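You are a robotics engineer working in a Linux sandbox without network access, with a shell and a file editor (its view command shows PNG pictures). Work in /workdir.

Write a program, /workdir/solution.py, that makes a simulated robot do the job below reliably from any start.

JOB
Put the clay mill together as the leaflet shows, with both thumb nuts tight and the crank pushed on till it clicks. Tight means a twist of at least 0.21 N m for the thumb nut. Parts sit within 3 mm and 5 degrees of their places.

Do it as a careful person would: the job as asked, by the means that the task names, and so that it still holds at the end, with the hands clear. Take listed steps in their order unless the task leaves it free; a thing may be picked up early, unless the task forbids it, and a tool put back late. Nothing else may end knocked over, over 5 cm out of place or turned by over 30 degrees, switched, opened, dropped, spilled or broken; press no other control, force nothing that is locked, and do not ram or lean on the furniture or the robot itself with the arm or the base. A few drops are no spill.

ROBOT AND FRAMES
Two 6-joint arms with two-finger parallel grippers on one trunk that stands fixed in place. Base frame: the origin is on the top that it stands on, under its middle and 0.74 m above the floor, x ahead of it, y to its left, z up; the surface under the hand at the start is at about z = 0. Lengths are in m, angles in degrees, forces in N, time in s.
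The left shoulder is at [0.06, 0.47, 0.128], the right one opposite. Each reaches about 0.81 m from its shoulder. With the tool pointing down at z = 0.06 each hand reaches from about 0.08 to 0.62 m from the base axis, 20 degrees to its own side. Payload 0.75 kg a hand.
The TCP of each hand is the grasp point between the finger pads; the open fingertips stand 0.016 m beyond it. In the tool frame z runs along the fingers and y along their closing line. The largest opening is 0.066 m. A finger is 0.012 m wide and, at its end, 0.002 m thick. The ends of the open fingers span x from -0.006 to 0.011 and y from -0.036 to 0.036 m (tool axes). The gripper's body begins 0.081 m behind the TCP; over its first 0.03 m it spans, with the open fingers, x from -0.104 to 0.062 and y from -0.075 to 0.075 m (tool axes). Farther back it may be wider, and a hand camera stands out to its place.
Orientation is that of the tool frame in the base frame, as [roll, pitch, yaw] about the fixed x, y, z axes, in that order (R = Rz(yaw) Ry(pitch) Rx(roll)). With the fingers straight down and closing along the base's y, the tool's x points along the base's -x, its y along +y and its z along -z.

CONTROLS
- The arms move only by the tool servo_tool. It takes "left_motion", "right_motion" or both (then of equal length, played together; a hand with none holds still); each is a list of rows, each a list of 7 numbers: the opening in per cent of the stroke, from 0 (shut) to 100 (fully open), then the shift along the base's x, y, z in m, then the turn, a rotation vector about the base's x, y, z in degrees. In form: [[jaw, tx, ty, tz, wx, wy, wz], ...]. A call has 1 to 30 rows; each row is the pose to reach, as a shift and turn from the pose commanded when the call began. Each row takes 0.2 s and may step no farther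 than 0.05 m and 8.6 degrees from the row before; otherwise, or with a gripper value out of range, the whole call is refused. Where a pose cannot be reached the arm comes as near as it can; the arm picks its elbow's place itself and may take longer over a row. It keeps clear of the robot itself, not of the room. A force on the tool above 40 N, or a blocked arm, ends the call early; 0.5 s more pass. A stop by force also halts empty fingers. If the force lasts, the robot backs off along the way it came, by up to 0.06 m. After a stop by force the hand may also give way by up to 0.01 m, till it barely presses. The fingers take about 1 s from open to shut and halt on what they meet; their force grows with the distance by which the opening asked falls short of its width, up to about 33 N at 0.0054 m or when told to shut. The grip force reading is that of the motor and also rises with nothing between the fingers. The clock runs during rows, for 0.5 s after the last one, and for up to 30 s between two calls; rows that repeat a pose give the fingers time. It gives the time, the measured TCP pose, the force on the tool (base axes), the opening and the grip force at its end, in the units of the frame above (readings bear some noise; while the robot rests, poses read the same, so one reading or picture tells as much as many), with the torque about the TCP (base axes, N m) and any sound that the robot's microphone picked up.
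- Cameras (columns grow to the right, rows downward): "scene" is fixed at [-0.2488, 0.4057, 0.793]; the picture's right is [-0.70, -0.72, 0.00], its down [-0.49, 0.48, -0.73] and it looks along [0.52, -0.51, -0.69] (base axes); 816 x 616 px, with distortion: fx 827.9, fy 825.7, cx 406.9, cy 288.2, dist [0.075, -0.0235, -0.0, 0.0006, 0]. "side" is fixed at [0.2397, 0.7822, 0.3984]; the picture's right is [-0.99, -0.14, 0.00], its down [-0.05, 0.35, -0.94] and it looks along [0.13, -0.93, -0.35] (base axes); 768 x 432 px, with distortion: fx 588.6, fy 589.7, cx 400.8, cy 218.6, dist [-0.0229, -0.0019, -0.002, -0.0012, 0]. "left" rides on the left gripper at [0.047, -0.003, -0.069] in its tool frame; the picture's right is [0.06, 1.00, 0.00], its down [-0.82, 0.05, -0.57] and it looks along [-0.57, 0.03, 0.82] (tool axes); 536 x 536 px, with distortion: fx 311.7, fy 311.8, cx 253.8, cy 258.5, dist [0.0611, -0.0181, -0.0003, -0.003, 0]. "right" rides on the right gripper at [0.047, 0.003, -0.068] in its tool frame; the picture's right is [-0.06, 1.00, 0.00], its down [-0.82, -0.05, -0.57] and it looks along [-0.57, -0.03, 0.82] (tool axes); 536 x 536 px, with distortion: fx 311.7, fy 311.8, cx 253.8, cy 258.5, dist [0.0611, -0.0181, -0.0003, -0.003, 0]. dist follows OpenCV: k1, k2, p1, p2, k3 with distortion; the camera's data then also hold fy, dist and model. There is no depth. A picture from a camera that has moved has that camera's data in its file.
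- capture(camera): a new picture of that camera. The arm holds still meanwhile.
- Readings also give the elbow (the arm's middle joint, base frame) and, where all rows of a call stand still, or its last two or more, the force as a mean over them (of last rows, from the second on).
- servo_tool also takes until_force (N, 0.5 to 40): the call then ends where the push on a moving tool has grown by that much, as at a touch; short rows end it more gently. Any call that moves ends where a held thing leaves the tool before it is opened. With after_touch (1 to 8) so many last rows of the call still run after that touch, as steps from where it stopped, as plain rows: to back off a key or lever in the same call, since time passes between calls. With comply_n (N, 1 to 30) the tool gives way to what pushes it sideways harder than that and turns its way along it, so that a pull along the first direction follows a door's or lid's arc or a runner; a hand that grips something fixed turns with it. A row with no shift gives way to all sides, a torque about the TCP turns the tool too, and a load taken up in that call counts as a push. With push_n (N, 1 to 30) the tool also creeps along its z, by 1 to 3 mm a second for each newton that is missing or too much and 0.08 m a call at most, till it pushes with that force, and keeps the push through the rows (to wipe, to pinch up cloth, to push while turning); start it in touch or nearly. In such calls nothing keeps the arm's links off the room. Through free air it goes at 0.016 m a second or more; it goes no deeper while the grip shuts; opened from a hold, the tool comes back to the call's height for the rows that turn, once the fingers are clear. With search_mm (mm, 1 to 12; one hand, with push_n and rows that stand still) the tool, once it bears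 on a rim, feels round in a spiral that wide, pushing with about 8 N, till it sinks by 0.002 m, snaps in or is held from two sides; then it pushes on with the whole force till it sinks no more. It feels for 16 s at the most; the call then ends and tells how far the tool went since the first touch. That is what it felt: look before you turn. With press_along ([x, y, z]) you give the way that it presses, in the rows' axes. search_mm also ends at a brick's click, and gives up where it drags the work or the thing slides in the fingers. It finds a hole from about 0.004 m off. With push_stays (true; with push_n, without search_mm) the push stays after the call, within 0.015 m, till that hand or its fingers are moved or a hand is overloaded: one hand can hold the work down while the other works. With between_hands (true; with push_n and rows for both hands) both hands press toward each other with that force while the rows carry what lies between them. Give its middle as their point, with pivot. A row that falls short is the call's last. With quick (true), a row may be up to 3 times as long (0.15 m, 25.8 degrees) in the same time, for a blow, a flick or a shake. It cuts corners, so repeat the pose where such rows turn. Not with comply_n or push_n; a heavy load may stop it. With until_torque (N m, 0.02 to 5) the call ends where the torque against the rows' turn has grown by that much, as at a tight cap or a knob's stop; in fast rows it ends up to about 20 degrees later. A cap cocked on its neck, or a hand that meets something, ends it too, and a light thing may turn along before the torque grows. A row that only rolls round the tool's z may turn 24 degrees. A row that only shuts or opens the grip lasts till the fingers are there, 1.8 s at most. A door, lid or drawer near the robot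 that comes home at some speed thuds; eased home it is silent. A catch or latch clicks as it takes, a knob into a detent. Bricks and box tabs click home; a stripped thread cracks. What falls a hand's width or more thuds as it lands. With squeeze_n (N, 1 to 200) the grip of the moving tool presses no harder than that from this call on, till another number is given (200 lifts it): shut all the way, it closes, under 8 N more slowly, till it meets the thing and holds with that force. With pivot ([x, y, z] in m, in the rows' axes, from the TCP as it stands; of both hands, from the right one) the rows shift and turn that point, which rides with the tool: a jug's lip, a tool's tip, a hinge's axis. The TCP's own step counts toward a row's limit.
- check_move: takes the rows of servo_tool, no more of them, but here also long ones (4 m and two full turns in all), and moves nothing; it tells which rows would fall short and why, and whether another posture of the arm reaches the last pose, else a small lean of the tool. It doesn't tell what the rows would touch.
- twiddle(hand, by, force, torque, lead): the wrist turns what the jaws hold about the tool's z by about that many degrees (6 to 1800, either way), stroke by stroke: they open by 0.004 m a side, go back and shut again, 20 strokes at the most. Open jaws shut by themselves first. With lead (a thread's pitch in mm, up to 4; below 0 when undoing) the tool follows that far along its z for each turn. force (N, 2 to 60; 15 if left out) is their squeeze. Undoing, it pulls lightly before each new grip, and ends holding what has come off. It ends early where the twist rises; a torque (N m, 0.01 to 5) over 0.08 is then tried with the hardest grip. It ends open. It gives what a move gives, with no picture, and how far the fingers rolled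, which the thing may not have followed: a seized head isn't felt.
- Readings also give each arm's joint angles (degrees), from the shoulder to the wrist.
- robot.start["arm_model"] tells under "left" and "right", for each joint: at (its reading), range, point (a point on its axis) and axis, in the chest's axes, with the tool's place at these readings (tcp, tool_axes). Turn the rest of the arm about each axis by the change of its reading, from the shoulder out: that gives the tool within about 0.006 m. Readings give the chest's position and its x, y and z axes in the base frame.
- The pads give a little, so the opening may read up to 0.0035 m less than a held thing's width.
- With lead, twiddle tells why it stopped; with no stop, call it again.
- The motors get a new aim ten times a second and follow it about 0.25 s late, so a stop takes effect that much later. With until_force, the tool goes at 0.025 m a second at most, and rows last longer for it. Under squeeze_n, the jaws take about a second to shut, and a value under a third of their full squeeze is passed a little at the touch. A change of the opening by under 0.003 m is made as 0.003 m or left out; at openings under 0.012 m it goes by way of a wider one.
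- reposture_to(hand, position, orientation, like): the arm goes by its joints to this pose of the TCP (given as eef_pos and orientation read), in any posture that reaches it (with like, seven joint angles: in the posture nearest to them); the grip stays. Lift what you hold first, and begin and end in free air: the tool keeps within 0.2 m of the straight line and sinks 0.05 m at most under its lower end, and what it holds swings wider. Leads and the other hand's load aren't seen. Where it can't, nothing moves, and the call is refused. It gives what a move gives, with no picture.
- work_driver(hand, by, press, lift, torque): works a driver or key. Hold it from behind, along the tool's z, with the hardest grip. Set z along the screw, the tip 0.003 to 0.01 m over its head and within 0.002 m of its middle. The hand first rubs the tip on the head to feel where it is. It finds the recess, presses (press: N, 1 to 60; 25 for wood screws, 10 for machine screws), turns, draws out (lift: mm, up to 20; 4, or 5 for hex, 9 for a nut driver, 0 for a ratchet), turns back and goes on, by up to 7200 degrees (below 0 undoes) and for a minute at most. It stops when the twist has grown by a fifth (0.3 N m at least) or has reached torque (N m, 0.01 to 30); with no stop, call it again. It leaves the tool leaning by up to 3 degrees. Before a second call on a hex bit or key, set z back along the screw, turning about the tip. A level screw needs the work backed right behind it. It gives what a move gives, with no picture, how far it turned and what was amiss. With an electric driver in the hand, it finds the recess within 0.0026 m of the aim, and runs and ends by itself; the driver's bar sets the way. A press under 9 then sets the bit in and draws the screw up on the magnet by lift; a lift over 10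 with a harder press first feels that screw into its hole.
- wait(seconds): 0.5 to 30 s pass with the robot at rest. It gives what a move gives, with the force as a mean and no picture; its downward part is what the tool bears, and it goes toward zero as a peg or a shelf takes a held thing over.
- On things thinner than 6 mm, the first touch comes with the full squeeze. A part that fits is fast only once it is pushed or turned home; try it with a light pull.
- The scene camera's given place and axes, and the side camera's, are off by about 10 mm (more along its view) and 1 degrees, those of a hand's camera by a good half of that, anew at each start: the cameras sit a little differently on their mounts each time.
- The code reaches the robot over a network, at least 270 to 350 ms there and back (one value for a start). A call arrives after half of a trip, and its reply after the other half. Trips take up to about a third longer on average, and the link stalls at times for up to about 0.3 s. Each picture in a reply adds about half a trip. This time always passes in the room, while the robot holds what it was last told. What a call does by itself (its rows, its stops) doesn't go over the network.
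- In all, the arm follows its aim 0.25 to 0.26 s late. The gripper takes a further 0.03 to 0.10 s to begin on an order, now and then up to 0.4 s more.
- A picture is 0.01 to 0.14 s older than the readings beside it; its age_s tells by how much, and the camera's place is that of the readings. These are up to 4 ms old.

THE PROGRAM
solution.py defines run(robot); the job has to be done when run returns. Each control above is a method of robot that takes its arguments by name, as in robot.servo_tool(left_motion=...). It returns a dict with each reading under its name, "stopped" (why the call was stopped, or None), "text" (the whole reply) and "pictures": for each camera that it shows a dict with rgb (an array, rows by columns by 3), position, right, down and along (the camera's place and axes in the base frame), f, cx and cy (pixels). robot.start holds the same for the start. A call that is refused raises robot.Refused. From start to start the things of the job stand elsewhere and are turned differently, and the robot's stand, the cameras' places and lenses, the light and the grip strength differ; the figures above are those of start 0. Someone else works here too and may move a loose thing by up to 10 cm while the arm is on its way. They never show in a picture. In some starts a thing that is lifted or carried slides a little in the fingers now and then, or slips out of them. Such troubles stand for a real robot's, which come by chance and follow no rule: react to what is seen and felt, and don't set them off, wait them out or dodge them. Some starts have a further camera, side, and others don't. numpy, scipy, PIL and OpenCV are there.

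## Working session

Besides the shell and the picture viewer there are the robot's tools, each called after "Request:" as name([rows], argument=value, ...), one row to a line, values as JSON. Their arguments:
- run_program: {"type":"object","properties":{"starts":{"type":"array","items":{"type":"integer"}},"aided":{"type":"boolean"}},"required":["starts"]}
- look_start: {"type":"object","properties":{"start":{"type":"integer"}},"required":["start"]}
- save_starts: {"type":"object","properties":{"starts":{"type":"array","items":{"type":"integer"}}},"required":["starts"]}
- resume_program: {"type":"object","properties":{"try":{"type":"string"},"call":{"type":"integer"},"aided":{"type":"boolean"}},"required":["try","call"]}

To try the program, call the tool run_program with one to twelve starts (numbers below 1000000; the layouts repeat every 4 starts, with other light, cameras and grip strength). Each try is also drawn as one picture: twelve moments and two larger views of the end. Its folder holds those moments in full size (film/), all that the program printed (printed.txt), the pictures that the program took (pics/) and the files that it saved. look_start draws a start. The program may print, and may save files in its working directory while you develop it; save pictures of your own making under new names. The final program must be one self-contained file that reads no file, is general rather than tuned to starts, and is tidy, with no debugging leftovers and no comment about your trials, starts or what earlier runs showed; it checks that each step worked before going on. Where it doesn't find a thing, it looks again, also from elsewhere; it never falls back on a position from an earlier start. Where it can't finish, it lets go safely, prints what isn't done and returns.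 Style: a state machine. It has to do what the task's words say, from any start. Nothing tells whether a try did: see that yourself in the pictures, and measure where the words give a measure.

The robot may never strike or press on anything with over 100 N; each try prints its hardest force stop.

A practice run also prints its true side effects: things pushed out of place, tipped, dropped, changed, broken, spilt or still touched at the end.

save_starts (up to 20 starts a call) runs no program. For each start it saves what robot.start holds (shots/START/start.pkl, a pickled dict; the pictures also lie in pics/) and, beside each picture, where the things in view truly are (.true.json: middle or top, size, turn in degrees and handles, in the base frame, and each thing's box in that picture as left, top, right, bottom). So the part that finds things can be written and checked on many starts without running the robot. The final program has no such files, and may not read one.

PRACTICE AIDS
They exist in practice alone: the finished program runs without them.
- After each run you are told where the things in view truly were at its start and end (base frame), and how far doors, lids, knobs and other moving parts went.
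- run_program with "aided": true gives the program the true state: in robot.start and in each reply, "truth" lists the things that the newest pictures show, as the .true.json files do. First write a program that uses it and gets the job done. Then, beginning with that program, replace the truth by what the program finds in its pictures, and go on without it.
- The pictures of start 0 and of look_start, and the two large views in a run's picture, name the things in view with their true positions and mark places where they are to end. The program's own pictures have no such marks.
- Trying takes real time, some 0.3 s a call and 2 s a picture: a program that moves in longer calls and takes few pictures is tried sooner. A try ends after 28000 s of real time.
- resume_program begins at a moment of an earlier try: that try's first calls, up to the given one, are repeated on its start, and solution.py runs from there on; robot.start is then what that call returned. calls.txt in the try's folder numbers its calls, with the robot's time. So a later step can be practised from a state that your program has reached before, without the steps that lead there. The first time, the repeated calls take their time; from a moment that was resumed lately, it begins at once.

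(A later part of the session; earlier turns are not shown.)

```bash
cd /workdir && ls runs/014_start2 && grep -v -E "^(CHOOSE|APPROACH|GRASP|CARRY|RELEASE|VERIFY|SET_DOWN)|stock" runs/014_start2/debug.txt | cut -c1-190 | awk '/top roller/{f=1} f' | head -230
```

```text
calls.txt
debug.txt
film
film.png
log.pkl
pics
printed.txt
snap.pkl
solution.py
INSERT n=645 t=1562 top roller right
  hold 706_right 0.86 0.53 open 35.5 [ 0.33  0.06 -1.03 -0.17  0.59 -0.2 ]
  sight 0.9 0.27 frame [-0.78  0.38  1.   -0.15 -0.08  0.  ] off [-1.13 -2.71 26.59 -0.41  0.16 -0.28]
  lined (0, 0) [-0.9   0.04 20.64 -0.15  0.07  0.17] [ 1.7  1.7 -2.8]
  feed to 13.0 -> 12.55 n 651 [-1.45 -0.66 12.55 -0.25  0.08  0.25] F [-1.9 -1.2 -0.2]
  feed to 0.3 -> 1.0 n 658 [ 0.26  0.67  1.    0.45 -0.24  0.09] F [1.1 2.7 8.5]
  seat 723_right [ 0.1  -1.14  0.94 -0.45 -0.03  0.12] 0.89 0.61
  chose 1.5s left [297. 311.  16.] ease 15.16 lean 0.0 yaw -4 w 27 spot [array([140., -40.])]
  again 734_left GRASP [297.05 309.36  15.29] -4.93 score 0.86
  there 736_left True [296.92 308.82  15.17] -4.89 support 0.88
  hold 744_left 0.94 0.85 open 26.0 [ 0.17 -0.24  1.16  0.19  0.    0.14]
  hold 750_left 0.97 0.85 open 26.0 [ 0.13 -0.24  1.18  0.24 -0.18  0.21]
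  feed to -1.0 -> 1.74 n 695 [ 0.93 -0.67  1.74  0.07  0.14  0.38] F [ 1.5 -2.7  4.3]
  chose 0.1s right [141. -40.  16.] ease 35.13 lean 0.0 yaw 90 w 27 spot []
  again 769_right GRASP [140.35 -37.05  16.44] -88.88 score 0.74
  there 772_right True [140.18 -37.33  16.76] -89.04 support 0.92
  hold 781_right 0.97 0.85 open 26.2 [-0.68  0.13 -0.69  0.03  0.29  0.45]
  hold 787_right 0.97 0.84 open 26.2 [-0.74  0.08 -0.76  0.08 -0.5   0.63]
  sight 0.83 0.28 frame [ 0.1   0.13  0.    0.02  0.23 -0.01] off [ 0.16 -1.58 67.83 -0.61 -0.76 -0.04]
INSERT n=727 t=1768 top bearing (right) right
  hold 790_right 0.97 0.85 open 26.2 [-0.78  0.07 -0.75  0.1  -0.58  0.63]
  sight 0.85 0.25 frame [ 0.21  0.19 -0.28 -0.08  0.27  0.05] off [-0.21 -0.12 46.72  0.88 -0.28 -0.04]
  lined (0, 0) [-0.07  1.37 37.76  0.11 -0.04 -0.  ] [-0.7  0.6 -0.1]
  feed to 27.9 -> 25.57 n 736 [ 0.25  0.49 25.57  0.01 -0.03  0.02] F [-0.5 -2.2 -1. ]
   !![737 servo_tool] ["stopped in row 7 (right hand): the force on the tool changed by as much as was asked; the commanded pose now lies on the row's line, as far along as the tool got"]
  feed to 0.3 -> 0.1 n 740 [ 0.12  0.56  0.1   0.23 -0.42  0.07] F [ 0.7 -2.3  4.4]
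  seat 808_right [ 0.12 -0.22 -0.5   0.12  0.04  0.32] 0.96 0.8
  chose 0.1s left [167. 322.  16.] ease 32.07 lean 0.0 yaw -4 w 27 spot []
  again 815_left GRASP [165.7  320.36  15.55] -3.74 score 0.82
  there 817_left True [165.69 320.03  15.83] -3.81 support 0.85
  hold 823_left 0.91 0.85 open 26.0 [ 0.31 -0.21  0.21  0.08  0.01 -0.34]
  hold 828_left 0.96 0.85 open 26.0 [ 0.29 -0.17  0.29  0.    0.24 -0.35]
  sight 0.9 0.26 frame [-0.41  0.27  0.14  0.01  0.19  0.  ] off [ 0.78 -1.29 72.18  0.26  0.19  0.11]
INSERT n=767 t=1867 top bearing (left) left
  hold 832_left 0.96 0.85 open 26.0 [ 0.26 -0.15  0.27 -0.04  0.13 -0.32]
  sight 0.78 0.22 frame [-0.2   0.39  1.55  0.04  0.09  0.02] off [ 0.03  0.38 41.64 -0.17 -0.06  0.02]
  lined (0, 0) [-0.22  0.51 35.02  0.28  0.32  0.02] [ 0.8 -1.5  0.2]
  feed to 27.9 -> 27.51 n 773 [ 0.56  0.25 27.51 -0.02  0.23 -0.02] F [ 1.  -1.4  1.4]
  feed to 0.3 -> -1.27 n 776 [ 0.14 -0.42 -1.27 -0.54 -0.15 -0.11] F [-0.6  1.   0.3]
  seat 845_left [ 0.09  0.17 -0.53 -0.18  0.17 -0.19] 0.98 0.8
  chose 1.2s left [382. 237.   6.] ease 14.1 lean 0.0 yaw 29 w 22 spot [array([140.,  40.])]
  again 854_left GRASP [382.94 235.39   4.29] 28.57 score 0.74
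  there 856_left True [383.35 235.24   4.01] 28.7 support 0.78
  hold 865_left 0.75 0.86 open 20.8 [-0.79 -0.43 -1.13  0.26 -0.47  0.06]
  hold 872_left 0.72 0.86 open 20.8 [-1.18 -0.03 -0.18  0.09 -1.9  -0.01]
  feed to -1.0 -> -0.06 n 813 [ 1.09  0.04 -0.06 -0.18 -0.55 -0.09] F [-0.1  4.   2. ]
  chose 0.1s right [141.  40.   6.] ease 35.47 lean 0.0 yaw 120 w 22 spot []
  again 890_right GRASP [140.13  43.24   6.44] -59.67 score 0.59
  there 893_right True [140.    43.23   6.78] -59.74 support 0.7
  hold 904_right 0.64 0.86 open 20.8 [-0.32  0.2  -2.14  0.35  0.12 -0.01]
  hold 910_right 0.81 0.85 open 20.8 [ 0.13  0.03 -2.93  0.42  0.65  0.24]
  sight 0.93 0.18 frame [ 0.76  0.63  0.49 -0.21  0.3   0.12] off [-1.83 -2.28 40.73  0.09  0.37 -0.41]
INSERT n=847 t=2067 bridge bar (right) right
  hold 913_right 0.79 0.85 open 20.8 [ 0.15  0.02 -3.    0.48  0.78  0.27]
  sight 0.93 0.17 frame [0.83 0.23 0.3  0.09 0.4  0.17] off [ 0.93  0.08 34.35  0.27 -0.39  0.09]
  lined (0, 0) [-0.63  0.45 22.7  -0.14  0.25 -0.27] [ 0.1 -1.4 -1. ]
  feed to 16.1 -> 15.39 n 855 [-0.3   0.74 15.39  0.14  0.16  0.11] F [-0.8 -0.1  1.1]
  feed to 0.3 -> 0.08 n 859 [-0.68  0.67  0.09  0.36  0.06 -0.14] F [-0.1  2.   5.9]
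  seat 930_right [-0.25 -0.9  -1.63  0.2  -0.44 -0.28] 0.92 0.94
  chose 0.1s left [428.  76.   6.] ease 31.99 lean 0.0 yaw 36 w 22 spot []
  again 938_left GRASP [430.78  79.1    5.12] 35.32 score 0.37
  there 941_left True [430.8   78.73   5.09] 35.03 support 0.55
  hold 952_left 0.34 0.86 open 21.0 [-1.05 -0.1   0.75 -0.6  -2.01  0.1 ]
  hold 961_left 0.36 0.86 open 20.8 [-1.23 -0.03  1.42 -0.55 -1.95  0.68]
  sight 0.73 0.23 frame [-0.38  0.26  0.48  0.09  0.18  0.02] off [ 0.88 -2.75 40.29 -0.53 -0.26 -1.03]
INSERT n=895 t=2188 bridge bar (left) left
  hold 963_left 0.34 0.86 open 20.8 [-1.55 -0.02  1.47 -0.51 -2.29  0.69]
  sight 0.74 0.18 frame [-0.64  0.1   0.53  0.15  0.11  0.02] off [ 0.38 -0.57 29.32  0.08 -0.3   0.09]
  lined (0, 0) [ 0.24  0.17 23.56  0.24  0.29 -0.02] [ 0.1 -0.5 -1. ]
  feed to 16.1 -> 19.55 n 909 [ 0.37 -0.76 19.55 -1.25 -0.31 -0.01] F [-1.7  3.2  4.7]
  hold 979_left 0.35 0.86 open 20.8 [-2.17 -0.    1.52 -0.48 -1.78  0.54]
  sight 0.77 0.2 frame [-0.64  0.26  0.53  0.09  0.02  0.04] off [ 0.35  1.2  27.73 -0.33  0.8   0.1 ]
  lined (0, 0) [-1.   -0.64 23.54  0.27  0.08 -0.01] [ 1.5 -3.7  1.2]
  feed to 16.1 -> 19.45 n 929 [ 0.69 -2.02 19.45 -0.83 -0.51 -0.02] F [0.6 1.3 4.9]
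  hold 1000_left 0.34 0.86 open 20.8 [-2.57  0.01  1.68 -0.47 -0.93  0.45]
  sight 0.65 0.19 frame [-1.06  0.25  1.18  0.03 -0.14  0.04] off [ 0.11  0.63 26.26 -0.07  1.02  0.01]
  lined (0.9, 0) [ 0.85 -0.03 23.3   0.09  0.09  0.06] [ 0.1 -1.2 -1.7]
  feed to 16.1 -> 19.02 n 944 [ 2.2  -0.94 19.03 -1.11 -0.6   0.12] F [-1.5  3.6  5.7]
  hold 1015_left 0.32 0.86 open 20.8 [-2.45 -0.01  1.68 -0.48 -0.44  0.4 ]
  sight 0.46 0.18 frame [-0.58  0.72  0.92 -0.04  0.19  0.14] off [ 0.31 -0.08 28.61 -0.42 -0.02 -0.06]
  lined (-0.9, 0) [-1.17 -0.12 23.46  0.27  0.25 -0.1 ] [-2.7  3.7 -2.7]
  feed to 16.1 -> 18.68 n 979 [ 1.68 -0.81 18.67 -0.13 -0.05 -0.03] F [ 4.4 -7.4  7. ]
  hold 1051_left 0.31 0.86 open 20.8 [-2.36  0.01  1.67 -0.48  0.57  0.39]
PRINT Setback at bridge bar (left), in INSERT: the frame can't be made out
RECOVER n=982 t=2454 bridge bar (left) left
  hold 1061_left 0.32 0.85 open 20.8 [-2.78 -0.09  2.17 -0.52  0.79  0.18]
  feed to -1.0 -> -1.57 n 1004 [ 2.   -1.86 -1.57 -0.64 -0.74 -0.22] F [-2.7  4.1  4.6]
  chose 0.0s left [341. 199.   6.] ease 29.76 lean 0.0 yaw 150 w 22 spot []
  again 1083_left CHOOSE [323.46 208.63   5.44] -30.29 score 0.5
  chose 0.0s left [323. 209.   5.] ease 29.79 lean 0.0 yaw 150 w 22 spot []
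  again 1087_left GRASP [326.01 207.16   4.59] -29.72 score 0.63
  there 1090_left True [325.74 207.12   4.59] -29.76 support 0.71
  hold 1100_left 0.57 0.86 open 20.8 [-1.37  0.11  0.32 -0.6  -1.67 -0.11]
  hold 1108_left 0.76 0.85 open 20.8 [-0.18 -0.16 -1.85 -0.38  0.76  0.24]
  sight 0.92 0.21 frame [-0.16  0.24  0.42  0.03  0.21  0.05] off [-0.65 -3.06 39.02  0.16  2.5  -0.27]
INSERT n=1040 t=2592 bridge bar (left) left
  hold 1111_left 0.73 0.86 open 20.8 [-0.15 -0.2  -1.83 -0.4   0.84  0.22]
  sight 0.54 0.15 frame [-0.05  0.11  0.7   0.11  0.32 -0.01] off [-0.66 -0.17 29.41  0.02  0.15  0.2 ]
  lined (0, 0) [ 0.24 -0.35 25.8  -0.28 -0.11  0.19] [-0.6  0.5 -1.4]
  feed to 16.1 -> 14.89 n 1048 [ 0.2  -0.5  14.89 -0.18 -0.    0.13] F [-0.2  1.9  0.3]
  feed to 0.3 -> -0.0 n 1052 [ 0.06 -0.12 -0.   -0.68 -0.19 -0.17] F [ 1.8 -2.1  8.4]
  seat 1126_left [ 0.43  0.09 -0.68  0.01  0.33 -0.59] 0.92 0.95
  chose 2.1s left [361. 369.   7.] ease 15.94 lean 0.0 yaw -15 w 28 spot [array([140.,  40.])]
  again 1134_left GRASP [362.63 368.29   6.95] 3.08 score 0.71
  there 1136_left True [362.64 367.66   6.91] 3.44 support 0.66
  hold 1146_left 0.76 0.8 open 26.5 [-0.79 -0.06  1.12 -0.08 -0.38  0.04]
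  hold 1153_left 0.77 0.8 open 26.5 [-0.56 -0.19  0.45 -0.03 -0.68  0.04]
  feed to -1.0 -> 2.15 n 1093 [ 0.57 -2.46  2.15 -0.81  0.   -0.36] F [-1.   3.   5.7]
  chose 0.2s right [141.  38.   7.] ease 36.42 lean 0.0 yaw 120 w 28 spot []
  again 1178_right GRASP [140.17  40.68   7.92] -65.53 score 0.62
  there 1180_right True [140.33  40.44   8.68] -66.02 support 0.73
PRINT Setback at thumb nut (right), in GRASP: the fingers don't get down beside it
RECOVER n=1116 t=2797 thumb nut (right) right
  chose 0.1s right [140.  40.   9.] ease 36.67 lean 0.03 yaw 54 w 28 spot []
  again 1195_right GRASP [140.64  40.62   9.06] -64.76 score 0.55
  there 1198_right True [140.26  40.37   9.25] -64.88 support 0.73
  hold 1208_right 0.73 0.79 open 26.2 [ 0.15  0.04 -0.36  0.03 -0.39  0.06]
  hold 1215_right 0.69 0.8 open 26.2 [   0.34    0.11   -0.77    0.41   -0.37 -136.55]
  sight 0.91 0.14 frame [-0.03 -0.26  0.83  0.14  0.01  0.16] off [ 0.74 -0.98 28.63 -0.17 -0.22 -0.03]
INSERT n=1144 t=2862 thumb nut (right) right
  hold 1217_right 0.73 0.8 open 26.2 [   0.25    0.17   -0.65    0.54   -0.68 -136.55]
  sight 0.89 0.14 frame [ 0.11 -0.23  1.02  0.15  0.06  0.15] off [ 0.69 -0.85 20.9  -0.27 -0.34 -0.  ]
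  lined (0, 0) [-0.88  0.45 15.08  0.21  0.06  0.13] [1.  0.8 0.2]
  feed to 6.1 -> 7.02 n 1154 [ 0.38  0.57  7.02  0.82 -0.32  0.25] F [-0.2  1.1  3.5]
  roll 320 True j6 158.91 [-0.05  0.88  5.41] [2.3 2.1 9.8] [-0.13, 0.15, 0.05] 26.2
TIGHTEN n=1161 t=2914 thumb nut (right) right
  roll -319 True j6 -158.93 [0.41 1.77 4.6 ] [ 2.2  4.  -0.3] [-0.07, -0.03, -0.02] 38.2
  hold 1244_right 0.76 0.81 open 26.7 [ 0.21  0.04  1.41 -0.16 -0.68  0.37]
  roll 320 True j6 159.47 [-0.3   0.83  4.39] [3.  5.1 3.4] [-0.02, 0.07, 0.06] 26.7
  roll -320 True j6 -158.51 [0.59 2.21 0.23] [3.2 5.8 1.6] [-0.12, -0.01, 0.0] 37.7
  hold 1259_right 0.73 0.83 open 26.7 [ 0.64  0.21 -1.24 -0.28 -0.49  0.22]
  roll 320 True j6 160.19 [0.   1.02 3.6 ] [1.5 2.4 6. ] [-0.12, 0.3, 0.02] 26.5
  roll -320 True j6 -159.0 [ 1.62  1.67 -1.27] [3.1 6.1 0.6] [-0.06, -0.04, -0.01] 37.5
  hold 1273_right 0.78 0.79 open 26.2 [ 1.12  0.2   1.38 -0.32 -0.23 -0.13]
  roll 320 True j6 160.49 [0.   0.68 2.37] [1.6 1.9 6.2] [-0.11, 0.33, 0.04] 26.2
  roll -321 True j6 -158.7 [-0.35  3.41 -3.04] [2.5 5.2 0.7] [-0.04, 0.04, -0.01] 38.2
  hold 1287_right 0.75 0.81 open 26.7 [ 0.1   0.14 -0.32 -0.33 -0.5   0.22]
  roll 320 True j6 159.48 [-0.05  0.41  1.05] [2.6 4.7 4.4] [-0.04, 0.2, 0.05] 26.7
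  roll -320 True j6 -158.44 [ 2.3  -0.55 -3.96] [3.8 3.9 1.2] [0.09, -0.01, -0.1] 38.2
  hold 1301_right 0.76 0.8 open 26.5 [ 1.11  0.09  0.29  0.09 -0.22 -0.23]
  roll 320 True j6 161.07 [-0.07  0.72 -0.29] [1.5 1.7 6.9] [-0.21, 0.29, 0.08] 26.2
  roll -322 True j6 -158.9 [ 0.4  -0.06 -6.3 ] [ 1.3  1.2 -0.8] [0.08, -0.01, -0.1] 38.5
  hold 1316_right 0.75 0.79 open 26.5 [-0.39  0.15  0.74 -0.1  -0.35  0.03]
   !![1244 servo_tool] ['stopped in row 17 (right hand): the torque grew by the amount asked; the commanded pose is now the measured one']
  roll 320 False j6 76.6 [-0.47  0.32 -0.82] [-1.5 -1.5 -0.1] [0.23, -0.29, -0.27] 26.5
  roll 3 True j6 76.17 [-0.61  0.3  -0.83] [1.1 2.8 0.6] [0.1, 0.1, 0.19] 26.5
  roll 3 True j6 77.69 [-0.57  0.34 -0.82] [1.7 1.5 2.3] [0.01, 0.18, 0.44] 26.5
  seat 1327_right [ 0.54  0.15  1.23 -0.11  0.11  0.06] 0.78 1.0
  chose 0.1s left [464. 202.   7.] ease 34.99 lean 0.0 yaw -60 w 28 spot []
  again 1335_left GRASP [461.19 201.57   7.03] -6.81 score 0.65
  there 1338_left True [461.17 201.36   6.94] -7.08 support 0.74
  hold 1349_left 0.72 0.81 open 26.5 [ 1.07 -0.41  3.01 -0.01  0.3   0.28]
  hold 1356_left 0.69 0.83 open 26.5 [ 1.6  -0.09  2.24  0.04 -0.04 97.93]
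  sight 0.94 0.13 frame [-0.24 -0.14  1.12 -0.31  0.16 -0.13] off [-0.42 -1.92 29.07  0.14 -0.24  0.12]
INSERT n=1283 t=3274 thumb nut (left) left
  hold 1358_left 0.7 0.82 open 26.5 [ 1.62 -0.1   2.2  -0.03 -0.01 97.93]
  sight 0.94 0.13 frame [-0.24 -0.27  1.22 -0.34  0.2  -0.13] off [-0.66  0.71 19.66 -0.   -0.26  0.05]
  lined (0, 0) [-1.06 -0.09 14.55 -0.05  0.14 -0.03] [-1.5  1.5 -0.3]
  feed to 6.1 -> 7.16 n 1295 [ 0.22  0.46  7.16 -0.35  0.2   0.02] F [0.8 0.9 4.2]
  roll 320 True j6 158.47 [0.33 0.68 5.56] [-0.1 -0.6  8.7] [0.27, 0.12, 0.08] 26.2
TIGHTEN n=1302 t=3332 thumb nut (left) left
  roll -319 True j6 -158.78 [ 0.91 -1.66  3.18] [ 3.9 -7.1  1.9] [0.11, 0.11, -0.04] 38.2
  hold 1388_left 0.66 0.82 open 26.7 [-0.52 -0.05 -1.38 -0.26 -0.48 -0.03]
  roll 320 True j6 159.79 [0.31 0.84 4.77] [ 0.8 -1.6  3.7] [0.21, -0.2, 0.05] 26.5
  roll -320 True j6 -159.08 [ 0.37  0.01 -0.65] [ 3.4 -6.1  1.8] [0.14, 0.09, 0.0] 37.5
  hold 1402_left 0.66 0.8 open 26.7 [-0.47 -0.02  1.87 -0.54 -0.53 -0.1 ]
  roll 320 True j6 159.48 [0.25 0.48 4.1 ] [ 0.  -0.4  6.1] [0.23, -0.05, 0.03] 26.7
  roll -320 True j6 -158.86 [ 1.8  -0.93 -2.05] [ 3.4 -5.8  1.3] [0.1, 0.11, -0.01] 37.7
  hold 1416_left 0.68 0.77 open 26.2 [-0.78  0.04  1.48 -0.4  -1.01  0.19]
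  roll 320 True j6 159.84 [0.49 0.29 2.83] [ 0.3 -0.8  2.9] [0.1, -0.2, 0.01] 26.2
  roll -320 True j6 -159.27 [ 1.18 -0.07 -3.85] [ 4.1 -6.9  1.2] [0.09, 0.1, 0.0] 38.2
  hold 1431_left 0.63 0.8 open 26.7 [ 0.09 -0.14  0.48  0.03 -0.76 -0.1 ]
  roll 320 True j6 159.37 [0.39 0.71 1.13] [ 1.9 -2.1  6.6] [0.38, -0.03, 0.03] 26.7
  roll -319 True j6 -158.4 [ 0.91 -1.3  -4.18] [ 4.6 -5.7  1.5] [0.07, 0.07, 0.03] 37.7
  hold 1443_left 0.65 0.8 open 26.7 [ 0.29  0.04  0.69 -0.38 -0.46  0.11]
  roll 320 True j6 159.62 [0.36 0.47 1.17] [ 2.  -3.   3.5] [0.24, 0.07, 0.04] 26.5
  roll -320 True j6 -158.48 [ 1.87 -0.14 -1.04] [ 4.4 -4.8  1.5] [0.11, 0.12, -0.01] 38.5
  hold 1457_left 0.66 0.82 open 26.5 [ 0.24 -0.05 -2.28 -0.07  0.15  0.11]
   !![1383 servo_tool] ['stopped in row 18 (left hand): the torque grew by the amount asked; the commanded pose is now the measured one']
  roll 320 False j6 81.36 [ 0.45  0.59 -0.48] [-0.2  0.5 -0.9] [-0.1, -0.04, -0.34] 26.5
  seat 1464_left [-0.11  0.15 -0.58  0.53 -0.84 -0.02] 0.86 1.0
  chose 0.0s right [ 440. -342.    8.] ease 34.85 lean 20.0 yaw 29 w 3 spot []
  again 1470_right GRASP [ 439.56 -339.78    7.57] 29.78 score 0.5
  there 1472_right True [ 440.05 -339.52    7.35] 30.13 support 0.49
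  hold 1480_right 0.65 0.35 open 2.0 [-1.62  0.65  1.36 -0.27  2.07 -0.3 ]
  hold 1486_right 0.72 0.35 open 2.0 [-1.35  0.04  1.41  1.08  3.11  0.17]
  sight 0.75 0.24 frame [ 0.02  1.01  1.79  0.31  0.43 -0.08] off [-23.47  -0.08  29.74  -0.87   0.82  -0.71]
INSERT n=1411 t=3662 feed guide right
  hold 1488_right 0.7 0.35 open 2.0 [-1.59  0.05  1.75  1.16  2.53  0.15]
  sight 0.78 0.22 frame [-0.12  1.06  2.05  0.34  0.54 -0.04] off [-21.25   0.13  19.4   -0.11  -0.62  -0.09]
  lined (0, 0) [ 1.1   1.39 13.51  0.47  0.08 -0.41] [-0.3  2.  -0.9]
  feed to 3.8 -> 2.29 n 1422 [ 1.95  0.4   2.28  0.57  0.12 -0.58] F [ 0.5 -3.3 -0.3]
  feed to 0.3 -> 0.13 n 1427 [ 2.09  0.51  0.12  0.65 -0.08 -0.41] F [-3.1 -6.5 11.5]
  seat 1509_right [-0.02 -0.36  1.07  0.51  0.55  0.36] 0.51 0.69
  chose 0.1s right [ 502. -160.   10.] ease 27.53 lean 30.0 yaw 91 w 20 spot []
  again 1518_right GRASP [ 500.16 -159.12    8.97] 0.89 score 0.75
  there 1520_right True [ 500.07 -159.1     9.25] 1.09 support 0.81
   !![1447 servo_tool] ['stopped in row 6 (right hand): the force on the tool passed its limit at 42 N (the readings are from after the stop); the commanded pose is now the measured one']
PRINT Setback at crank, in GRASP: the fingers don't get down beside it
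RECOVER n=1447 t=3757 crank right
  chose 0.0s right [ 500. -159.    9.] ease 22.3 lean 29.4 yaw 91 w 20 spot []
  again 1531_right CHOOSE [ 509.06 -144.33    9.09] 0.74 score 0.74
  chose 0.0s right [ 509. -144.    9.] ease 19.67 lean 30.0 yaw 91 w 20 spot []
  again 1536_right GRASP [ 508.93 -144.32    9.1 ] 0.79 score 0.76
  there 1539_right True [ 509.16 -144.06    9.11] 1.01 support 0.84
   !![1466 servo_tool] ['stopped in row 5 (right hand): the force on the tool passed its limit at 42 N (the readings are from after the stop); the commanded pose is now the measured one']
PRINT Setback at crank, in GRASP: the fingers don't get down beside it
RECOVER n=1466 t=3790 crank right
  chose 0.0s right [ 509. -144.    9.] ease 13.64 lean 29.43 yaw 91 w 20 spot []
  again 1551_right CHOOSE [ 516.19 -130.11    8.95] 0.8 score 0.74
  chose 0.0s right [ 516. -130.    9.] ease 11.59 lean 30.0 yaw 91 w 20 spot []
  again 1556_right GRASP [ 516.15 -130.13    8.9 ] 0.79 score 0.77
  there 1558_right True [ 516.08 -130.05    9.08] 0.98 support 0.84
   !![1485 servo_tool] ['stopped in row 6 (right hand): the force on the tool passed its limit at 44 N (the readings are from after the stop); the commanded pose is now the measured one']
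PRINT Setback at crank, in GRASP: the fingers don't get down beside it
RECOVER n=1485 t=3824 crank right
  chose 0.0s right [ 516. -130.    9.] ease 5.67 lean 29.41 yaw 91 w 20 spot []
  again 1570_right CHOOSE [ 522.77 -116.17    9.03] 0.14 score 0.75
  chose 0.0s right [ 523. -116.    9.] ease 3.85 lean 30.0 yaw 90 w 20 spot []
  again 1575_right GRASP [ 522.66 -116.08    8.77] 0.06 score 0.76
  there 1577_right True [ 522.68 -115.84    9.35] 0.29 support 0.82
   !![1505 servo_tool] ['stopped in row 5 (right hand): the force on the tool passed its limit at 46 N (the readings are from after the stop); the commanded pose is now the measured one']
PRINT Setback at crank, in GRASP: the fingers don't get down beside it
RECOVER n=1505 t=3863 crank right
  chose 0.0s right [ 523. -116.    9.] ease -2.08 lean 29.48 yaw 90 w 20 spot []
  again 1590_right CHOOSE [ 526.87 -103.48    8.96] -0.17 score 0.74
  chose 0.0s right [ 527. -103.    9.] ease -3.28 lean 30.0 yaw 90 w 20 spot []
  again 1595_right GRASP [ 527.09 -103.26    8.82] -0.29 score 0.75
  there 1597_right True [ 526.83 -103.16    9.16] 0.01 support 0.83
   !![1523 servo_tool] ['stopped in row 10 (right hand): the force on the tool passed its limit at 44 N (the readings are from after the stop); the commanded pose is now the measured one']
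```

View /workdir/runs/014_start2/film.png

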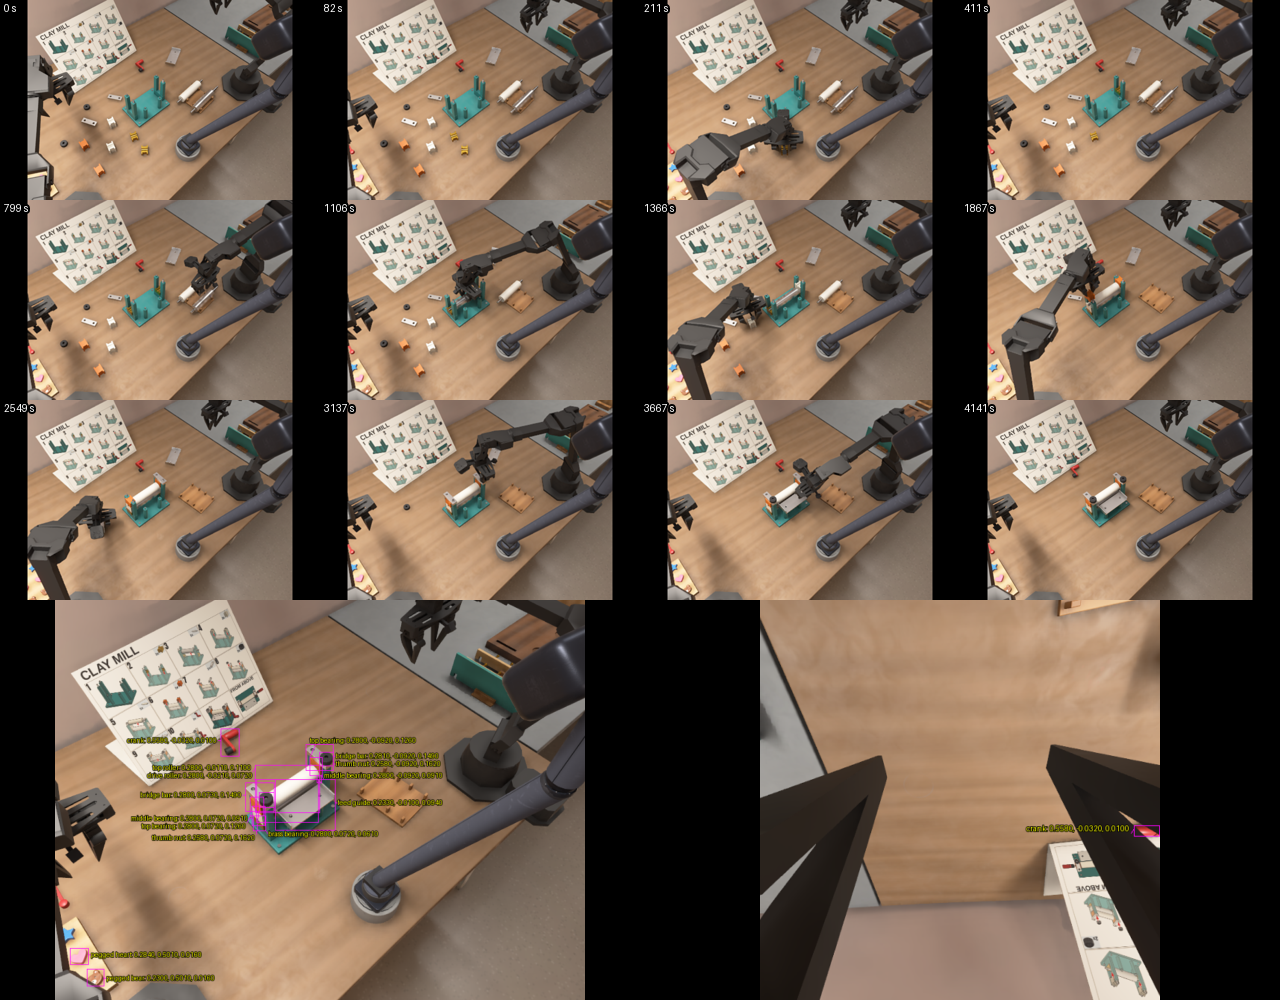

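```bash
cd /workdir && grep -v -E "^(CHOOSE|APPROACH|GRASP|CARRY|RELEASE|VERIFY|SET_DOWN)|stock" runs/014_start3/debug.txt | cut -c1-170 | awk '/INSERT.*top bearing/{f=1} f' | grep -v -E "again|there" | head -175
```

```text
INSERT n=441 t=1116 top bearing (right) right
  hold 496_right 0.94 0.85 open 26.0 [ 0.02  0.1  -0.18  0.1  -0.37  0.33]
  sight 0.87 0.18 frame [ 0.28 -0.04  2.21  0.06 -0.06 -0.05] off [ 0.01 -2.07 39.19 -0.64 -0.27  0.17]
  lined (0, 0) [-0.14 -0.11 37.75 -0.06 -0.19  0.23] [ 0.5  1.5 -0.6]
  feed to 27.9 -> 27.54 n 448 [ 0.69 -0.59 27.54  0.13 -0.4   0.07] F [-0.7 -2.6 -0.8]
  feed to 0.3 -> 12.57 n 453 [ 1.28  0.2  12.57  0.81 -0.74 -0.01] F [-0.4 -2.3  8.5]
  hold 512_right 0.92 0.85 open 26.0 [ 0.24  0.1  -0.23  0.09  0.03  0.37]
  sight 0.67 0.23 frame [ 0.09  0.22  2.95  0.06 -0.16 -0.07] off [ 1.19  0.22 39.66  0.27 -0.02 -0.14]
  lined (0, 0) [ 0.4   0.1  38.74  0.25 -0.01  0.31] [0.9 0.6 0.1]
  feed to 27.9 -> 27.34 n 462 [ 0.59 -0.93 27.34  0.34 -0.12  0.15] F [ 0.2  0.8 -0.3]
  feed to 0.3 -> 11.97 n 467 [ 1.59 -0.25 11.97  1.02 -0.46  0.26] F [-0.8 -0.7  8.8]
  hold 526_right 0.91 0.85 open 26.0 [ 0.21  0.11 -0.14  0.07  0.27  0.28]
  sight 0.89 0.19 frame [-0.07 -0.09  2.83  0.08 -0.14 -0.05] off [ 0.78 -0.16 39.51  0.41  0.03 -0.05]
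  lined (0.9, 0) [ 0.62 -0.32 35.92  0.12 -0.16 -0.05] [0.7 2.2 0.5]
  feed to 27.9 -> 25.02 n 477 [ 1.03 -0.38 25.02  0.21 -0.27 -0.2 ] F [-0.4 -2.   0.2]
  feed to 0.3 -> 12.2 n 482 [ 1.93  0.23 12.2   0.62 -0.01 -0.06] F [ 0.  -1.  10.3]
  hold 542_right 0.93 0.85 open 26.0 [ 0.11  0.12 -0.22  0.06 -0.19  0.34]
  sight 0.88 0.19 frame [ 0.15  0.03  2.5   0.07 -0.1  -0.06] off [ 0.81 -0.28 39.16 -0.11 -0.23 -0.06]
  lined (-0.9, 0) [-1.17  0.19 37.81  0.18  0.03  0.03] [ 0.3  2.4 -0.5]
  feed to 27.9 -> 26.21 n 497 [ 0.95 -0.72 26.21  0.47 -0.19 -0.14] F [ 1.8 -2.3 -0.3]
   !![498 servo_tool] ["stopped in row 8 (right hand): the force on the tool changed by as much as was asked; the commanded pose now lies on the row's line, as far along 
  feed to 0.3 -> 12.23 n 502 [ 1.8   0.19 12.23  1.05 -0.62 -0.32] F [ 0.8 -0.9  6.3]
  hold 563_right 0.92 0.85 open 26.0 [ 0.2   0.12 -0.25  0.06 -0.03  0.29]
  sight 0.89 0.19 frame [ 0.07  0.01  2.57  0.1  -0.11 -0.05] off [ 0.82 -0.37 37.63  0.45 -0.08 -0.5 ]
  lined (0, 0.9) [ 1.22 -0.11 36.58  0.24  0.09  0.05] [-1.9 -2.1 -0.8]
  feed to 27.9 -> 25.56 n 512 [ 0.94 -0.14 25.57  0.23 -0.01 -0.1 ] F [2.7 2.3 0.7]
  feed to 0.3 -> 12.48 n 517 [ 1.84  0.25 12.48  0.62 -0.23 -0.17] F [ 3.7  4.4 10.4]
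  hold 578_right 0.93 0.85 open 26.0 [ 0.21  0.13 -0.23  0.04  0.07  0.26]
  sight 0.66 0.23 frame [ 0.25 -0.02  2.63  0.09 -0.17 -0.04] off [ 0.67 -0.6  39.76  0.02  0.36 -0.06]
  lined (0, -0.9) [-0.15 -1.21 35.43 -0.24  0.08 -0.03] [-1.  -0.8 -2.4]
  feed to 27.9 -> 27.44 n 528 [ 0.89 -0.76 27.44  0.35 -0.25 -0.08] F [4.1 4.9 0.6]
  feed to 0.3 -> 12.27 n 534 [ 1.48  0.04 12.27  0.93 -0.6   0.23] F [3.2 2.9 7.2]
PRINT Setback at top bearing (right), in INSERT: it doesn't go into its seat
RECOVER n=537 t=1404 top bearing (right) right
  hold 603_right 0.96 0.85 open 26.0 [ 0.32  0.15 -0.24 -0.01  0.92  0.22]
  feed to -1.0 -> -0.36 n 556 [ 0.46  2.14 -0.36  0.65  0.13 -0.27] F [-1.  -3.   2.8]
  chose 0.0s right [ 120. -119.   16.] ease 34.69 lean 0.0 yaw 90 w 27 spot []
  hold 638_right 0.96 0.85 open 26.0 [ 0.26  0.11  1.23  0.06 -0.03  0.04]
  hold 644_right 0.92 0.85 open 26.0 [0.22 0.07 1.48 0.15 0.08 0.14]
  sight 0.83 0.3 frame [-0.07  0.06  1.06  0.04  0.04 -0.02] off [ 0.76 -0.91 70.45  0.   -0.03 -0.11]
INSERT n=585 t=1519 top bearing (right) right
  hold 646_right 0.92 0.85 open 26.0 [ 0.16  0.04  1.43  0.23 -0.12  0.1 ]
  sight 0.66 0.24 frame [ 0.21  0.06  2.79  0.08 -0.05 -0.04] off [-0.2  -0.46 41.83 -0.19 -0.09  0.07]
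  lined (0, 0) [-0.06 -0.21 38.23  0.4   0.12  0.04] [ 0.2  0.3 -0.1]
  feed to 27.9 -> 27.13 n 592 [ 0.81 -0.46 27.13  0.49  0.01 -0.11] F [1.1 0.9 0. ]
  feed to 0.3 -> 12.26 n 597 [ 1.6   0.19 12.26  0.79 -0.02 -0.09] F [0.5 0.2 9.1]
  hold 660_right 0.93 0.85 open 26.0 [0.23 0.08 1.42 0.15 0.05 0.05]
  sight 0.87 0.19 frame [ 0.01  0.01  2.32  0.1  -0.06 -0.  ] off [-0.39 -1.82 38.01 -0.04  0.64  0.03]
  lined (0, 0) [-0.02  0.38 37.81  0.03 -0.17 -0.04] [1.5 2.1 1.4]
  feed to 27.9 -> 26.41 n 606 [ 0.95 -0.01 26.41  0.22 -0.28 -0.2 ] F [-1.2 -2.1 -0.3]
   !![607 servo_tool] ["stopped in row 8 (right hand): the force on the tool changed by as much as was asked; the commanded pose now lies on the row's line, as far along 
  feed to 0.3 -> 12.74 n 611 [ 1.86  0.28 12.74  0.91 -0.63 -0.08] F [-2.  -4.5  8.6]
  hold 675_right 0.93 0.85 open 26.0 [0.37 0.11 1.34 0.09 0.2  0.11]
  sight 0.88 0.18 frame [ 0.09  0.12  2.69  0.06 -0.11 -0.06] off [ 0.48 -0.89 36.95  0.2  -0.04 -0.01]
  lined (0.9, 0) [ 1.1   0.39 37.51  0.04  0.03  0.16] [-1.2 -1.3 -1.4]
  feed to 27.9 -> 27.11 n 619 [ 0.96 -0.32 27.11  0.04  0.03  0.11] F [ 0.1 -0.4  0.5]
   !![620 servo_tool] ["stopped in row 7 (right hand): the force on the tool changed by as much as was asked; the commanded pose now lies on the row's line, as far along 
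  feed to 0.3 -> 0.42 n 627 [ 2.03  0.11  0.42  0.12 -0.09 -0.02] F [1.6 2.9 5.5]
  seat 693_right [-0.06 -0.19 -0.23  0.19  0.17 -0.11] 0.95 0.81
  chose 0.1s left [158. 225.  16.] ease 30.95 lean 0.0 yaw 5 w 27 spot []
  hold 711_left 0.97 0.85 open 26.0 [ 0.74  0.08 -0.08 -0.19 -0.13  0.36]
  hold 715_left 0.98 0.85 open 26.0 [ 0.76  0.13  0.16 -0.32  0.67  0.26]
  sight 0.85 0.37 frame [ 0.34 -0.36  1.28  0.03 -0.09  0.05] off [ 1.08 -1.07 70.87  0.03  1.05 -0.13]
INSERT n=655 t=1711 top bearing (left) left
  hold 718_left 0.96 0.85 open 26.0 [ 0.76  0.1   0.17 -0.26  0.67  0.27]
  sight 0.85 0.2 frame [ 0.47 -0.44  0.88  0.02 -0.09  0.08] off [-0.9   1.26 40.8   0.44  0.   -0.23]
  lined (0, 0) [-1.15 -0.15 39.   -0.09 -0.17 -0.26] [-2.3  4.4 -1.7]
  feed to 27.9 -> 26.67 n 664 [ 0.7   0.73 26.67 -0.08 -0.38 -0.07] F [ 0.4 -4.3  1.8]
  feed to 0.3 -> -0.02 n 667 [ 1.45  1.01 -0.02 -0.27 -0.49  0.12] F [ 3.2 -5.4  5.6]
  seat 735_left [ 0.59  0.05 -0.17 -0.32  0.42 -0.1 ] 0.97 0.75
  chose 1.2s left [408. 264.   6.] ease 15.31 lean 0.0 yaw -9 w 22 spot [array([140.,  40.])]
  hold 755_left 0.74 0.85 open 20.7 [ 1.15  0.04 -2.52 -0.86 -0.68  0.12]
  hold 763_left 0.71 0.85 open 20.7 [ 0.66  0.23 -1.56 -0.69 -1.72  0.13]
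  feed to -1.0 -> -1.19 n 711 [ 0.27 -1.65 -1.19 -0.51 -0.14  0.02] F [0.3 1.7 2.9]
  chose 0.1s right [140.  39.   6.] ease 35.0 lean 0.0 yaw 120 w 22 spot []
  hold 799_right 0.74 0.86 open 20.7 [-0.39  0.2   0.3   0.28 -0.64  0.01]
  hold 805_right 0.83 0.86 open 20.7 [ 0.11  0.17 -0.35  0.17 -0.43  0.09]
  sight 0.86 0.22 frame [ 0.28  0.26  1.02 -0.03  0.09 -0.1 ] off [ 0.35 -0.39 42.26  0.4   0.06 -0.25]
INSERT n=742 t=1936 bridge bar (right) right
  hold 807_right 0.83 0.86 open 20.7 [ 0.11  0.18 -0.39  0.1  -0.4   0.15]
  sight 0.61 0.18 frame [ 0.69 -0.24  2.49  0.16  0.12  0.04] off [-0.76 -0.25 29.64  0.11 -0.12 -0.04]
  lined (0, 0) [-0.3  -0.62 24.55  0.07 -0.01 -0.28] [-1.1 -0.9 -1.1]
  feed to 16.1 -> 14.24 n 750 [-0.19 -0.42 14.24  0.16 -0.11 -0.44] F [2.1 0.6 0.9]
  feed to 0.3 -> -1.74 n 753 [-0.23 -0.15 -1.74  0.25 -0.13 -0.32] F [-0.9 -2.  -0.3]
  seat 823_right [-0.6  -0.76 -1.85  0.35 -0.67 -0.34] 0.94 0.92
  chose 0.1s left [368. 184.   6.] ease 32.39 lean 0.0 yaw 24 w 22 spot []
  hold 842_left 0.75 0.85 open 20.7 [ 0.52 -0.16 -2.19 -0.03 -0.64  0.22]
  hold 848_left 0.78 0.85 open 20.7 [ 1.14 -0.08 -2.86  0.16 -0.31  0.36]
  sight 0.88 0.26 frame [ 0.26 -0.53  1.72 -0.   -0.17  0.07] off [-0.44  0.16 41.05 -0.1   0.55 -0.34]
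INSERT n=784 t=2039 bridge bar (left) left
  hold 850_left 0.78 0.85 open 20.7 [ 1.13 -0.11 -2.82  0.26 -0.37  0.36]
  sight 0.6 0.2 frame [ 0.3  -0.45  1.5   0.05 -0.12  0.13] off [ 0.91 -0.12 30.15 -0.27  0.02  0.11]
  lined (0, 0) [-0.43  0.01 23.29  0.43  0.14  0.15] [-0.7 -0.9 -0.5]
  feed to 16.1 -> 15.12 n 790 [ 0.58  0.35 15.12  0.23  0.13  0.21] F [0.1 0.5 0.1]
  feed to 0.3 -> -0.66 n 793 [ 0.6   0.53 -0.66 -0.06  0.01  0.33] F [-0.6  3.2  1.4]
  seat 863_left [ 0.62  0.19 -2.09 -0.21 -0.37  0.35] 0.88 0.94
  chose 2.8s left [464. 189.   7.] ease 15.16 lean 0.0 yaw -60 w 28 spot [array([140.,   0.])]
  hold 884_left 0.75 0.8 open 26.2 [ 2.09 -0.29 -2.59  0.84  0.21 -1.06]
  hold 895_left 0.75 0.81 open 26.2 [ 2.19 -0.17 -2.79  0.64 -0.11 -1.06]
  feed to -1.0 -> -0.86 n 834 [ 0.46  1.41 -0.86  0.36  0.1  -0.1 ] F [-1.4  3.2  3.7]
  chose 0.5s right [140.   2.   7.] ease 36.8 lean 0.0 yaw 75 w 28 spot []
  hold 928_right 0.75 0.8 open 26.8 [-0.27  0.21  1.14 -0.66  1.18  0.  ]
  hold 935_right 0.78 0.82 open 26.8 [   0.13    0.15    0.79   -2.45    0.06 -134.3 ]
  sight 0.94 0.13 frame [-0.1  -0.12  1.1   0.12 -0.32  0.07] off [ 1.18 -0.17 26.42  0.33 -0.33  0.03]
INSERT n=869 t=2244 thumb nut (right) right
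  hold 937_right 0.79 0.82 open 26.8 [   0.35    0.12    0.61   -3.66    0.23 -134.28]
  sight 0.94 0.13 frame [-0.32 -0.3   0.9   0.13 -0.33  0.1 ] off [ 1.16 -0.28 23.31  0.76 -1.13 -0.48]
  lined (0, 0) [ 0.67  1.25 13.63  0.3   0.    0.15] [1.4 1.6 1.3]
  feed to 6.1 -> 6.56 n 877 [ 1.26  0.57  6.56  0.7  -0.43 -0.11] F [-1.5 -3.2  3.4]
  roll 321 True j6 159.57 [0.9  0.34 5.13] [ 0.  -0.1  8.3] [-0.01, -0.07, 0.07] 27.0
TIGHTEN n=884 t=2289 thumb nut (right) right
  roll -320 True j6 -160.08 [-1.81 -0.61  6.43] [-2.  -2.3 -0.6] [-0.05, 0.04, 0.02] 38.0
  hold 963_right 0.79 0.78 open 26.2 [ 0.52  0.01  1.32  0.44 -0.15 -0.2 ]
  roll 320 True j6 159.58 [ 0.72 -0.27  4.62] [1.2 0.6 4. ] [-0.02, 0.28, 0.06] 26.2
  roll -320 True j6 -158.56 [0.84 1.64 1.53] [3.2 4.9 0.5] [-0.07, -0.01, -0.02] 38.2
  hold 976_right 0.76 0.79 open 26.8 [ 0.5  -0.05  0.56  0.19  1.12 -0.3 ]
  roll 320 True j6 160.11 [ 0.92 -0.64  2.82] [ 0.6 -0.1  4.4] [-0.05, 0.16, 0.07] 26.8
  roll -321 True j6 -159.01 [ 0.32  1.64 -3.38] [2.4 5.2 0.7] [0.0, -0.06, 0.0] 37.6
  hold 991_right 0.75 0.81 open 26.8 [ 0.33  0.19  0.17 -0.09  0.24 -0.31]
  roll 320 True j6 159.85 [ 0.85 -0.17  2.33] [ 0.2 -1.   3.7] [0.04, 0.06, 0.01] 26.8
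  roll -320 True j6 -158.71 [ 0.18  2.03 -3.16] [4.3 6.5 1.8] [-0.06, -0.04, -0.02] 37.6
  hold 1004_right 0.78 0.77 open 26.2 [-0.42  0.07  0.56 -0.04  0.2  -0.1 ]
  roll 320 True j6 160.26 [ 0.53 -0.55  0.85] [1.9 2.9 5.5] [-0.1, 0.15, 0.04] 26.2
  roll -320 True j6 -158.66 [ 1.65 -1.66 -5.59] [1.9 2.3 0.5] [-0.14, 0.1, -0.06] 38.8
  hold 1018_right 0.78 0.8 open 26.8 [-0.4   0.02  0.9   0.23  0.61 -0.11]
  roll 320 True j6 160.32 [ 0.79 -0.39 -0.47] [1.8 1.  5.7] [-0.14, 0.22, 0.03] 26.8
  roll -321 True j6 -158.26 [ 3.29 -1.68 -5.96] [2.2 2.5 1.6] [-0.19, 0.03, -0.09] 38.4
  hold 1032_right 0.76 0.78 open 26.6 [-0.11  0.02  1.5   0.07 -0.45 -0.22]
   !![964 servo_tool] ['stopped in row 18 (right hand): the torque grew by the amount asked; the commanded pose is now the measured one']
  roll 320 False j6 80.06 [ 1.09 -0.34 -0.69] [-1.   0.8  1. ] [-0.13, -0.06, -0.21] 26.2
  roll 3 True j6 80.06 [ 1.09 -0.34 -0.69] [-0.3 -2.3 -0.3] [0.49, -0.1, 0.21] 26.2
  roll 3 True j6 82.54 [ 1.1  -0.38 -0.59] [-0.6 -2.3 -0.1] [0.43, -0.08, 0.26] 26.2
  roll 3 True j6 85.03 [ 1.02 -0.39 -0.59] [ 0.2 -1.7  0.1] [0.3, -0.1, 0.34] 26.2
  roll 3 True j6 87.83 [ 0.82 -0.33 -0.59] [-1.  -3.7  0. ] [0.35, -0.17, 0.41] 26.2
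  seat 1047_right [ 1.03 -0.66  0.19 -0.05  0.06  0.03] 0.84 1.0
  chose 0.1s left [479. 246.   7.] ease 31.83 lean 0.0 yaw -150 w 28 spot []
  hold 1070_left 0.78 0.8 open 26.4 [ 0.87  0.02 -2.34  0.34  0.19 -0.28]
  hold 1077_left 0.66 0.79 open 26.2 [ 0.55 -0.03 -1.99  2.14  1.47 95.95]
  sight 0.94 0.13 frame [ 1.35  0.67  1.35 -0.2  -0.23  0.03] off [-1.11 -0.81 26.21 -1.69  0.02 -0.04]
INSERT n=1009 t=2656 thumb nut (left) left
  hold 1080_left 0.68 0.8 open 26.2 [ 0.76 -0.05 -2.18  2.6   2.1  95.95]
  sight 0.95 0.12 frame [ 1.4   0.79  1.44 -0.21 -0.21  0.06] off [-0.07  2.37 20.07 -0.55  0.04 -0.13]
  lined (0, 0) [-0.23  0.23 11.11  0.28  0.09 -0.08] [ 0.9 -1.1 -1.2]
  feed to 6.1 -> 6.05 n 1016 [-0.42  0.14  6.05 -0.   -0.04 -0.13] F [-2.9  3.   2.7]
  roll 320 True j6 159.96 [-0.89  0.03  4.77] [-2.6  3.4 -0.6] [-0.05, -0.04, 0.01] 26.2
TIGHTEN n=1023 t=2696 thumb nut (left) left
  roll -320 True j6 -160.28 [-0.63  1.63  5.36] [-2.   5.4 -2.5] [-0.11, -0.07, -0.01] 38.2
  hold 1105_left 0.73 0.8 open 26.8 [ 0.43 -0.08  0.17 -0.09  1.69 -0.05]
  roll 320 True j6 159.2 [-0.73 -0.1   4.02] [ 1.8 -5.   3.1] [0.23, -0.08, 0.04] 26.8
  roll -319 True j6 -158.19 [ 0.2  -0.8   2.55] [ 3.4 -6.   0.9] [0.11, 0.11, 0.01] 37.8
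  hold 1119_left 0.71 0.77 open 26.2 [-0.56 -0.07  1.94  0.07  1.58 -0.02]
  roll 320 True j6 160.45 [-1.01 -0.03  2.42] [-1.4  0.3  4.4] [0.0, -0.22, 0.04] 26.2
  roll -321 True j6 -158.7 [ 1.24 -0.12 -4.01] [ 2.7 -6.4  1.1] [0.13, 0.07, 0.0] 38.2
  hold 1134_left 0.68 0.79 open 26.8 [ 0.3  -0.16  2.4  -0.55  0.48 -0.  ]
  roll 320 True j6 160.11 [-0.59 -0.17  1.6 ] [ 0.1 -2.5  4.9] [0.27, -0.12, 0.04] 26.8
  roll -320 True j6 -158.68 [ 1.02 -1.45 -2.99] [ 3.8 -6.1  1.4] [0.09, 0.1, -0.02] 37.6
  hold 1147_left 0.62 0.8 open 26.8 [-0.34 -0.2   0.59 -0.58  1.11 -0.11]
  roll 320 True j6 160.07 [-0.48  0.17  0.17] [ 0.2 -3.8  5.2] [0.17, 0.0, 0.04] 26.6
  roll -320 True j6 -155.81 [ -8.85 -15.54  -5.66] [  6.8 -24.8  -3.2] [-0.18, 0.2, -0.43] 38.4
   !![1083 servo_tool] ['stopped in row 5 (left hand): the force on the tool passed its limit at 40 N (the readings are from after the stop); the commanded pose is now th
PRINT Setback at thumb nut (left), in TIGHTEN: it has slipped out of the fingers
RECOVER n=1086 t=2896 thumb nut (left) left
  seat 1163_left [-0.14  0.27  0.83 -1.53  0.16  0.03] 0.86 0.9
  chose 0.1s right [ 403. -322.    9.] ease 34.91 lean 20.0 yaw 1 w 3 spot []
  hold 1185_right 0.39 0.43 open 2.1 [ 2.07 -2.77  0.54  0.55  3.35  0.23]
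  hold 1191_right 0.31 0.45 open 2.1 [ 2.39 -3.14 -0.45  1.21  3.22  0.31]
  sight 0.84 0.29 frame [ 0.24 -0.32 -0.2  -0.11 -0.42 -0.07] off [-25.35  -1.3   34.57   0.04   0.5   -0.06]
INSERT n=1119 t=2975 feed guide right
  hold 1193_right 0.34 0.46 open 2.1 [ 2.56 -2.88 -0.87  0.99  3.32  0.19]
  sight 0.86 0.24 frame [ 0.43 -0.47 -0.19 -0.05 -0.35 -0.02] off [-22.11   0.29  19.83   0.07   0.67   0.2 ]
  lined (0, 0) [ 1.15 -0.62  9.88 -0.19 -0.12 -0.  ] [ 1.5  0.  -2.2]
  feed to 3.8 -> 10.56 n 1130 [ 3.2   1.42 10.58  0.53 -0.35 -0.18] F [-1.5  2.   5.7]
  hold 1207_right 0.36 0.38 open 2.1 [ 1.84 -3.03 -0.94  1.27  1.33  0.34]
  sight 0.89 0.16 frame [ 0.22 -0.17 -0.43 -0.27 -0.56 -0.08] off [ 2.53 -0.21 15.28 -0.24 -1.61 -0.1 ]
  lined (0, 0) [-0.99  0.82 16.28  0.38 -0.14 -0.15] [ 0.  -0.8 -1.1]
```

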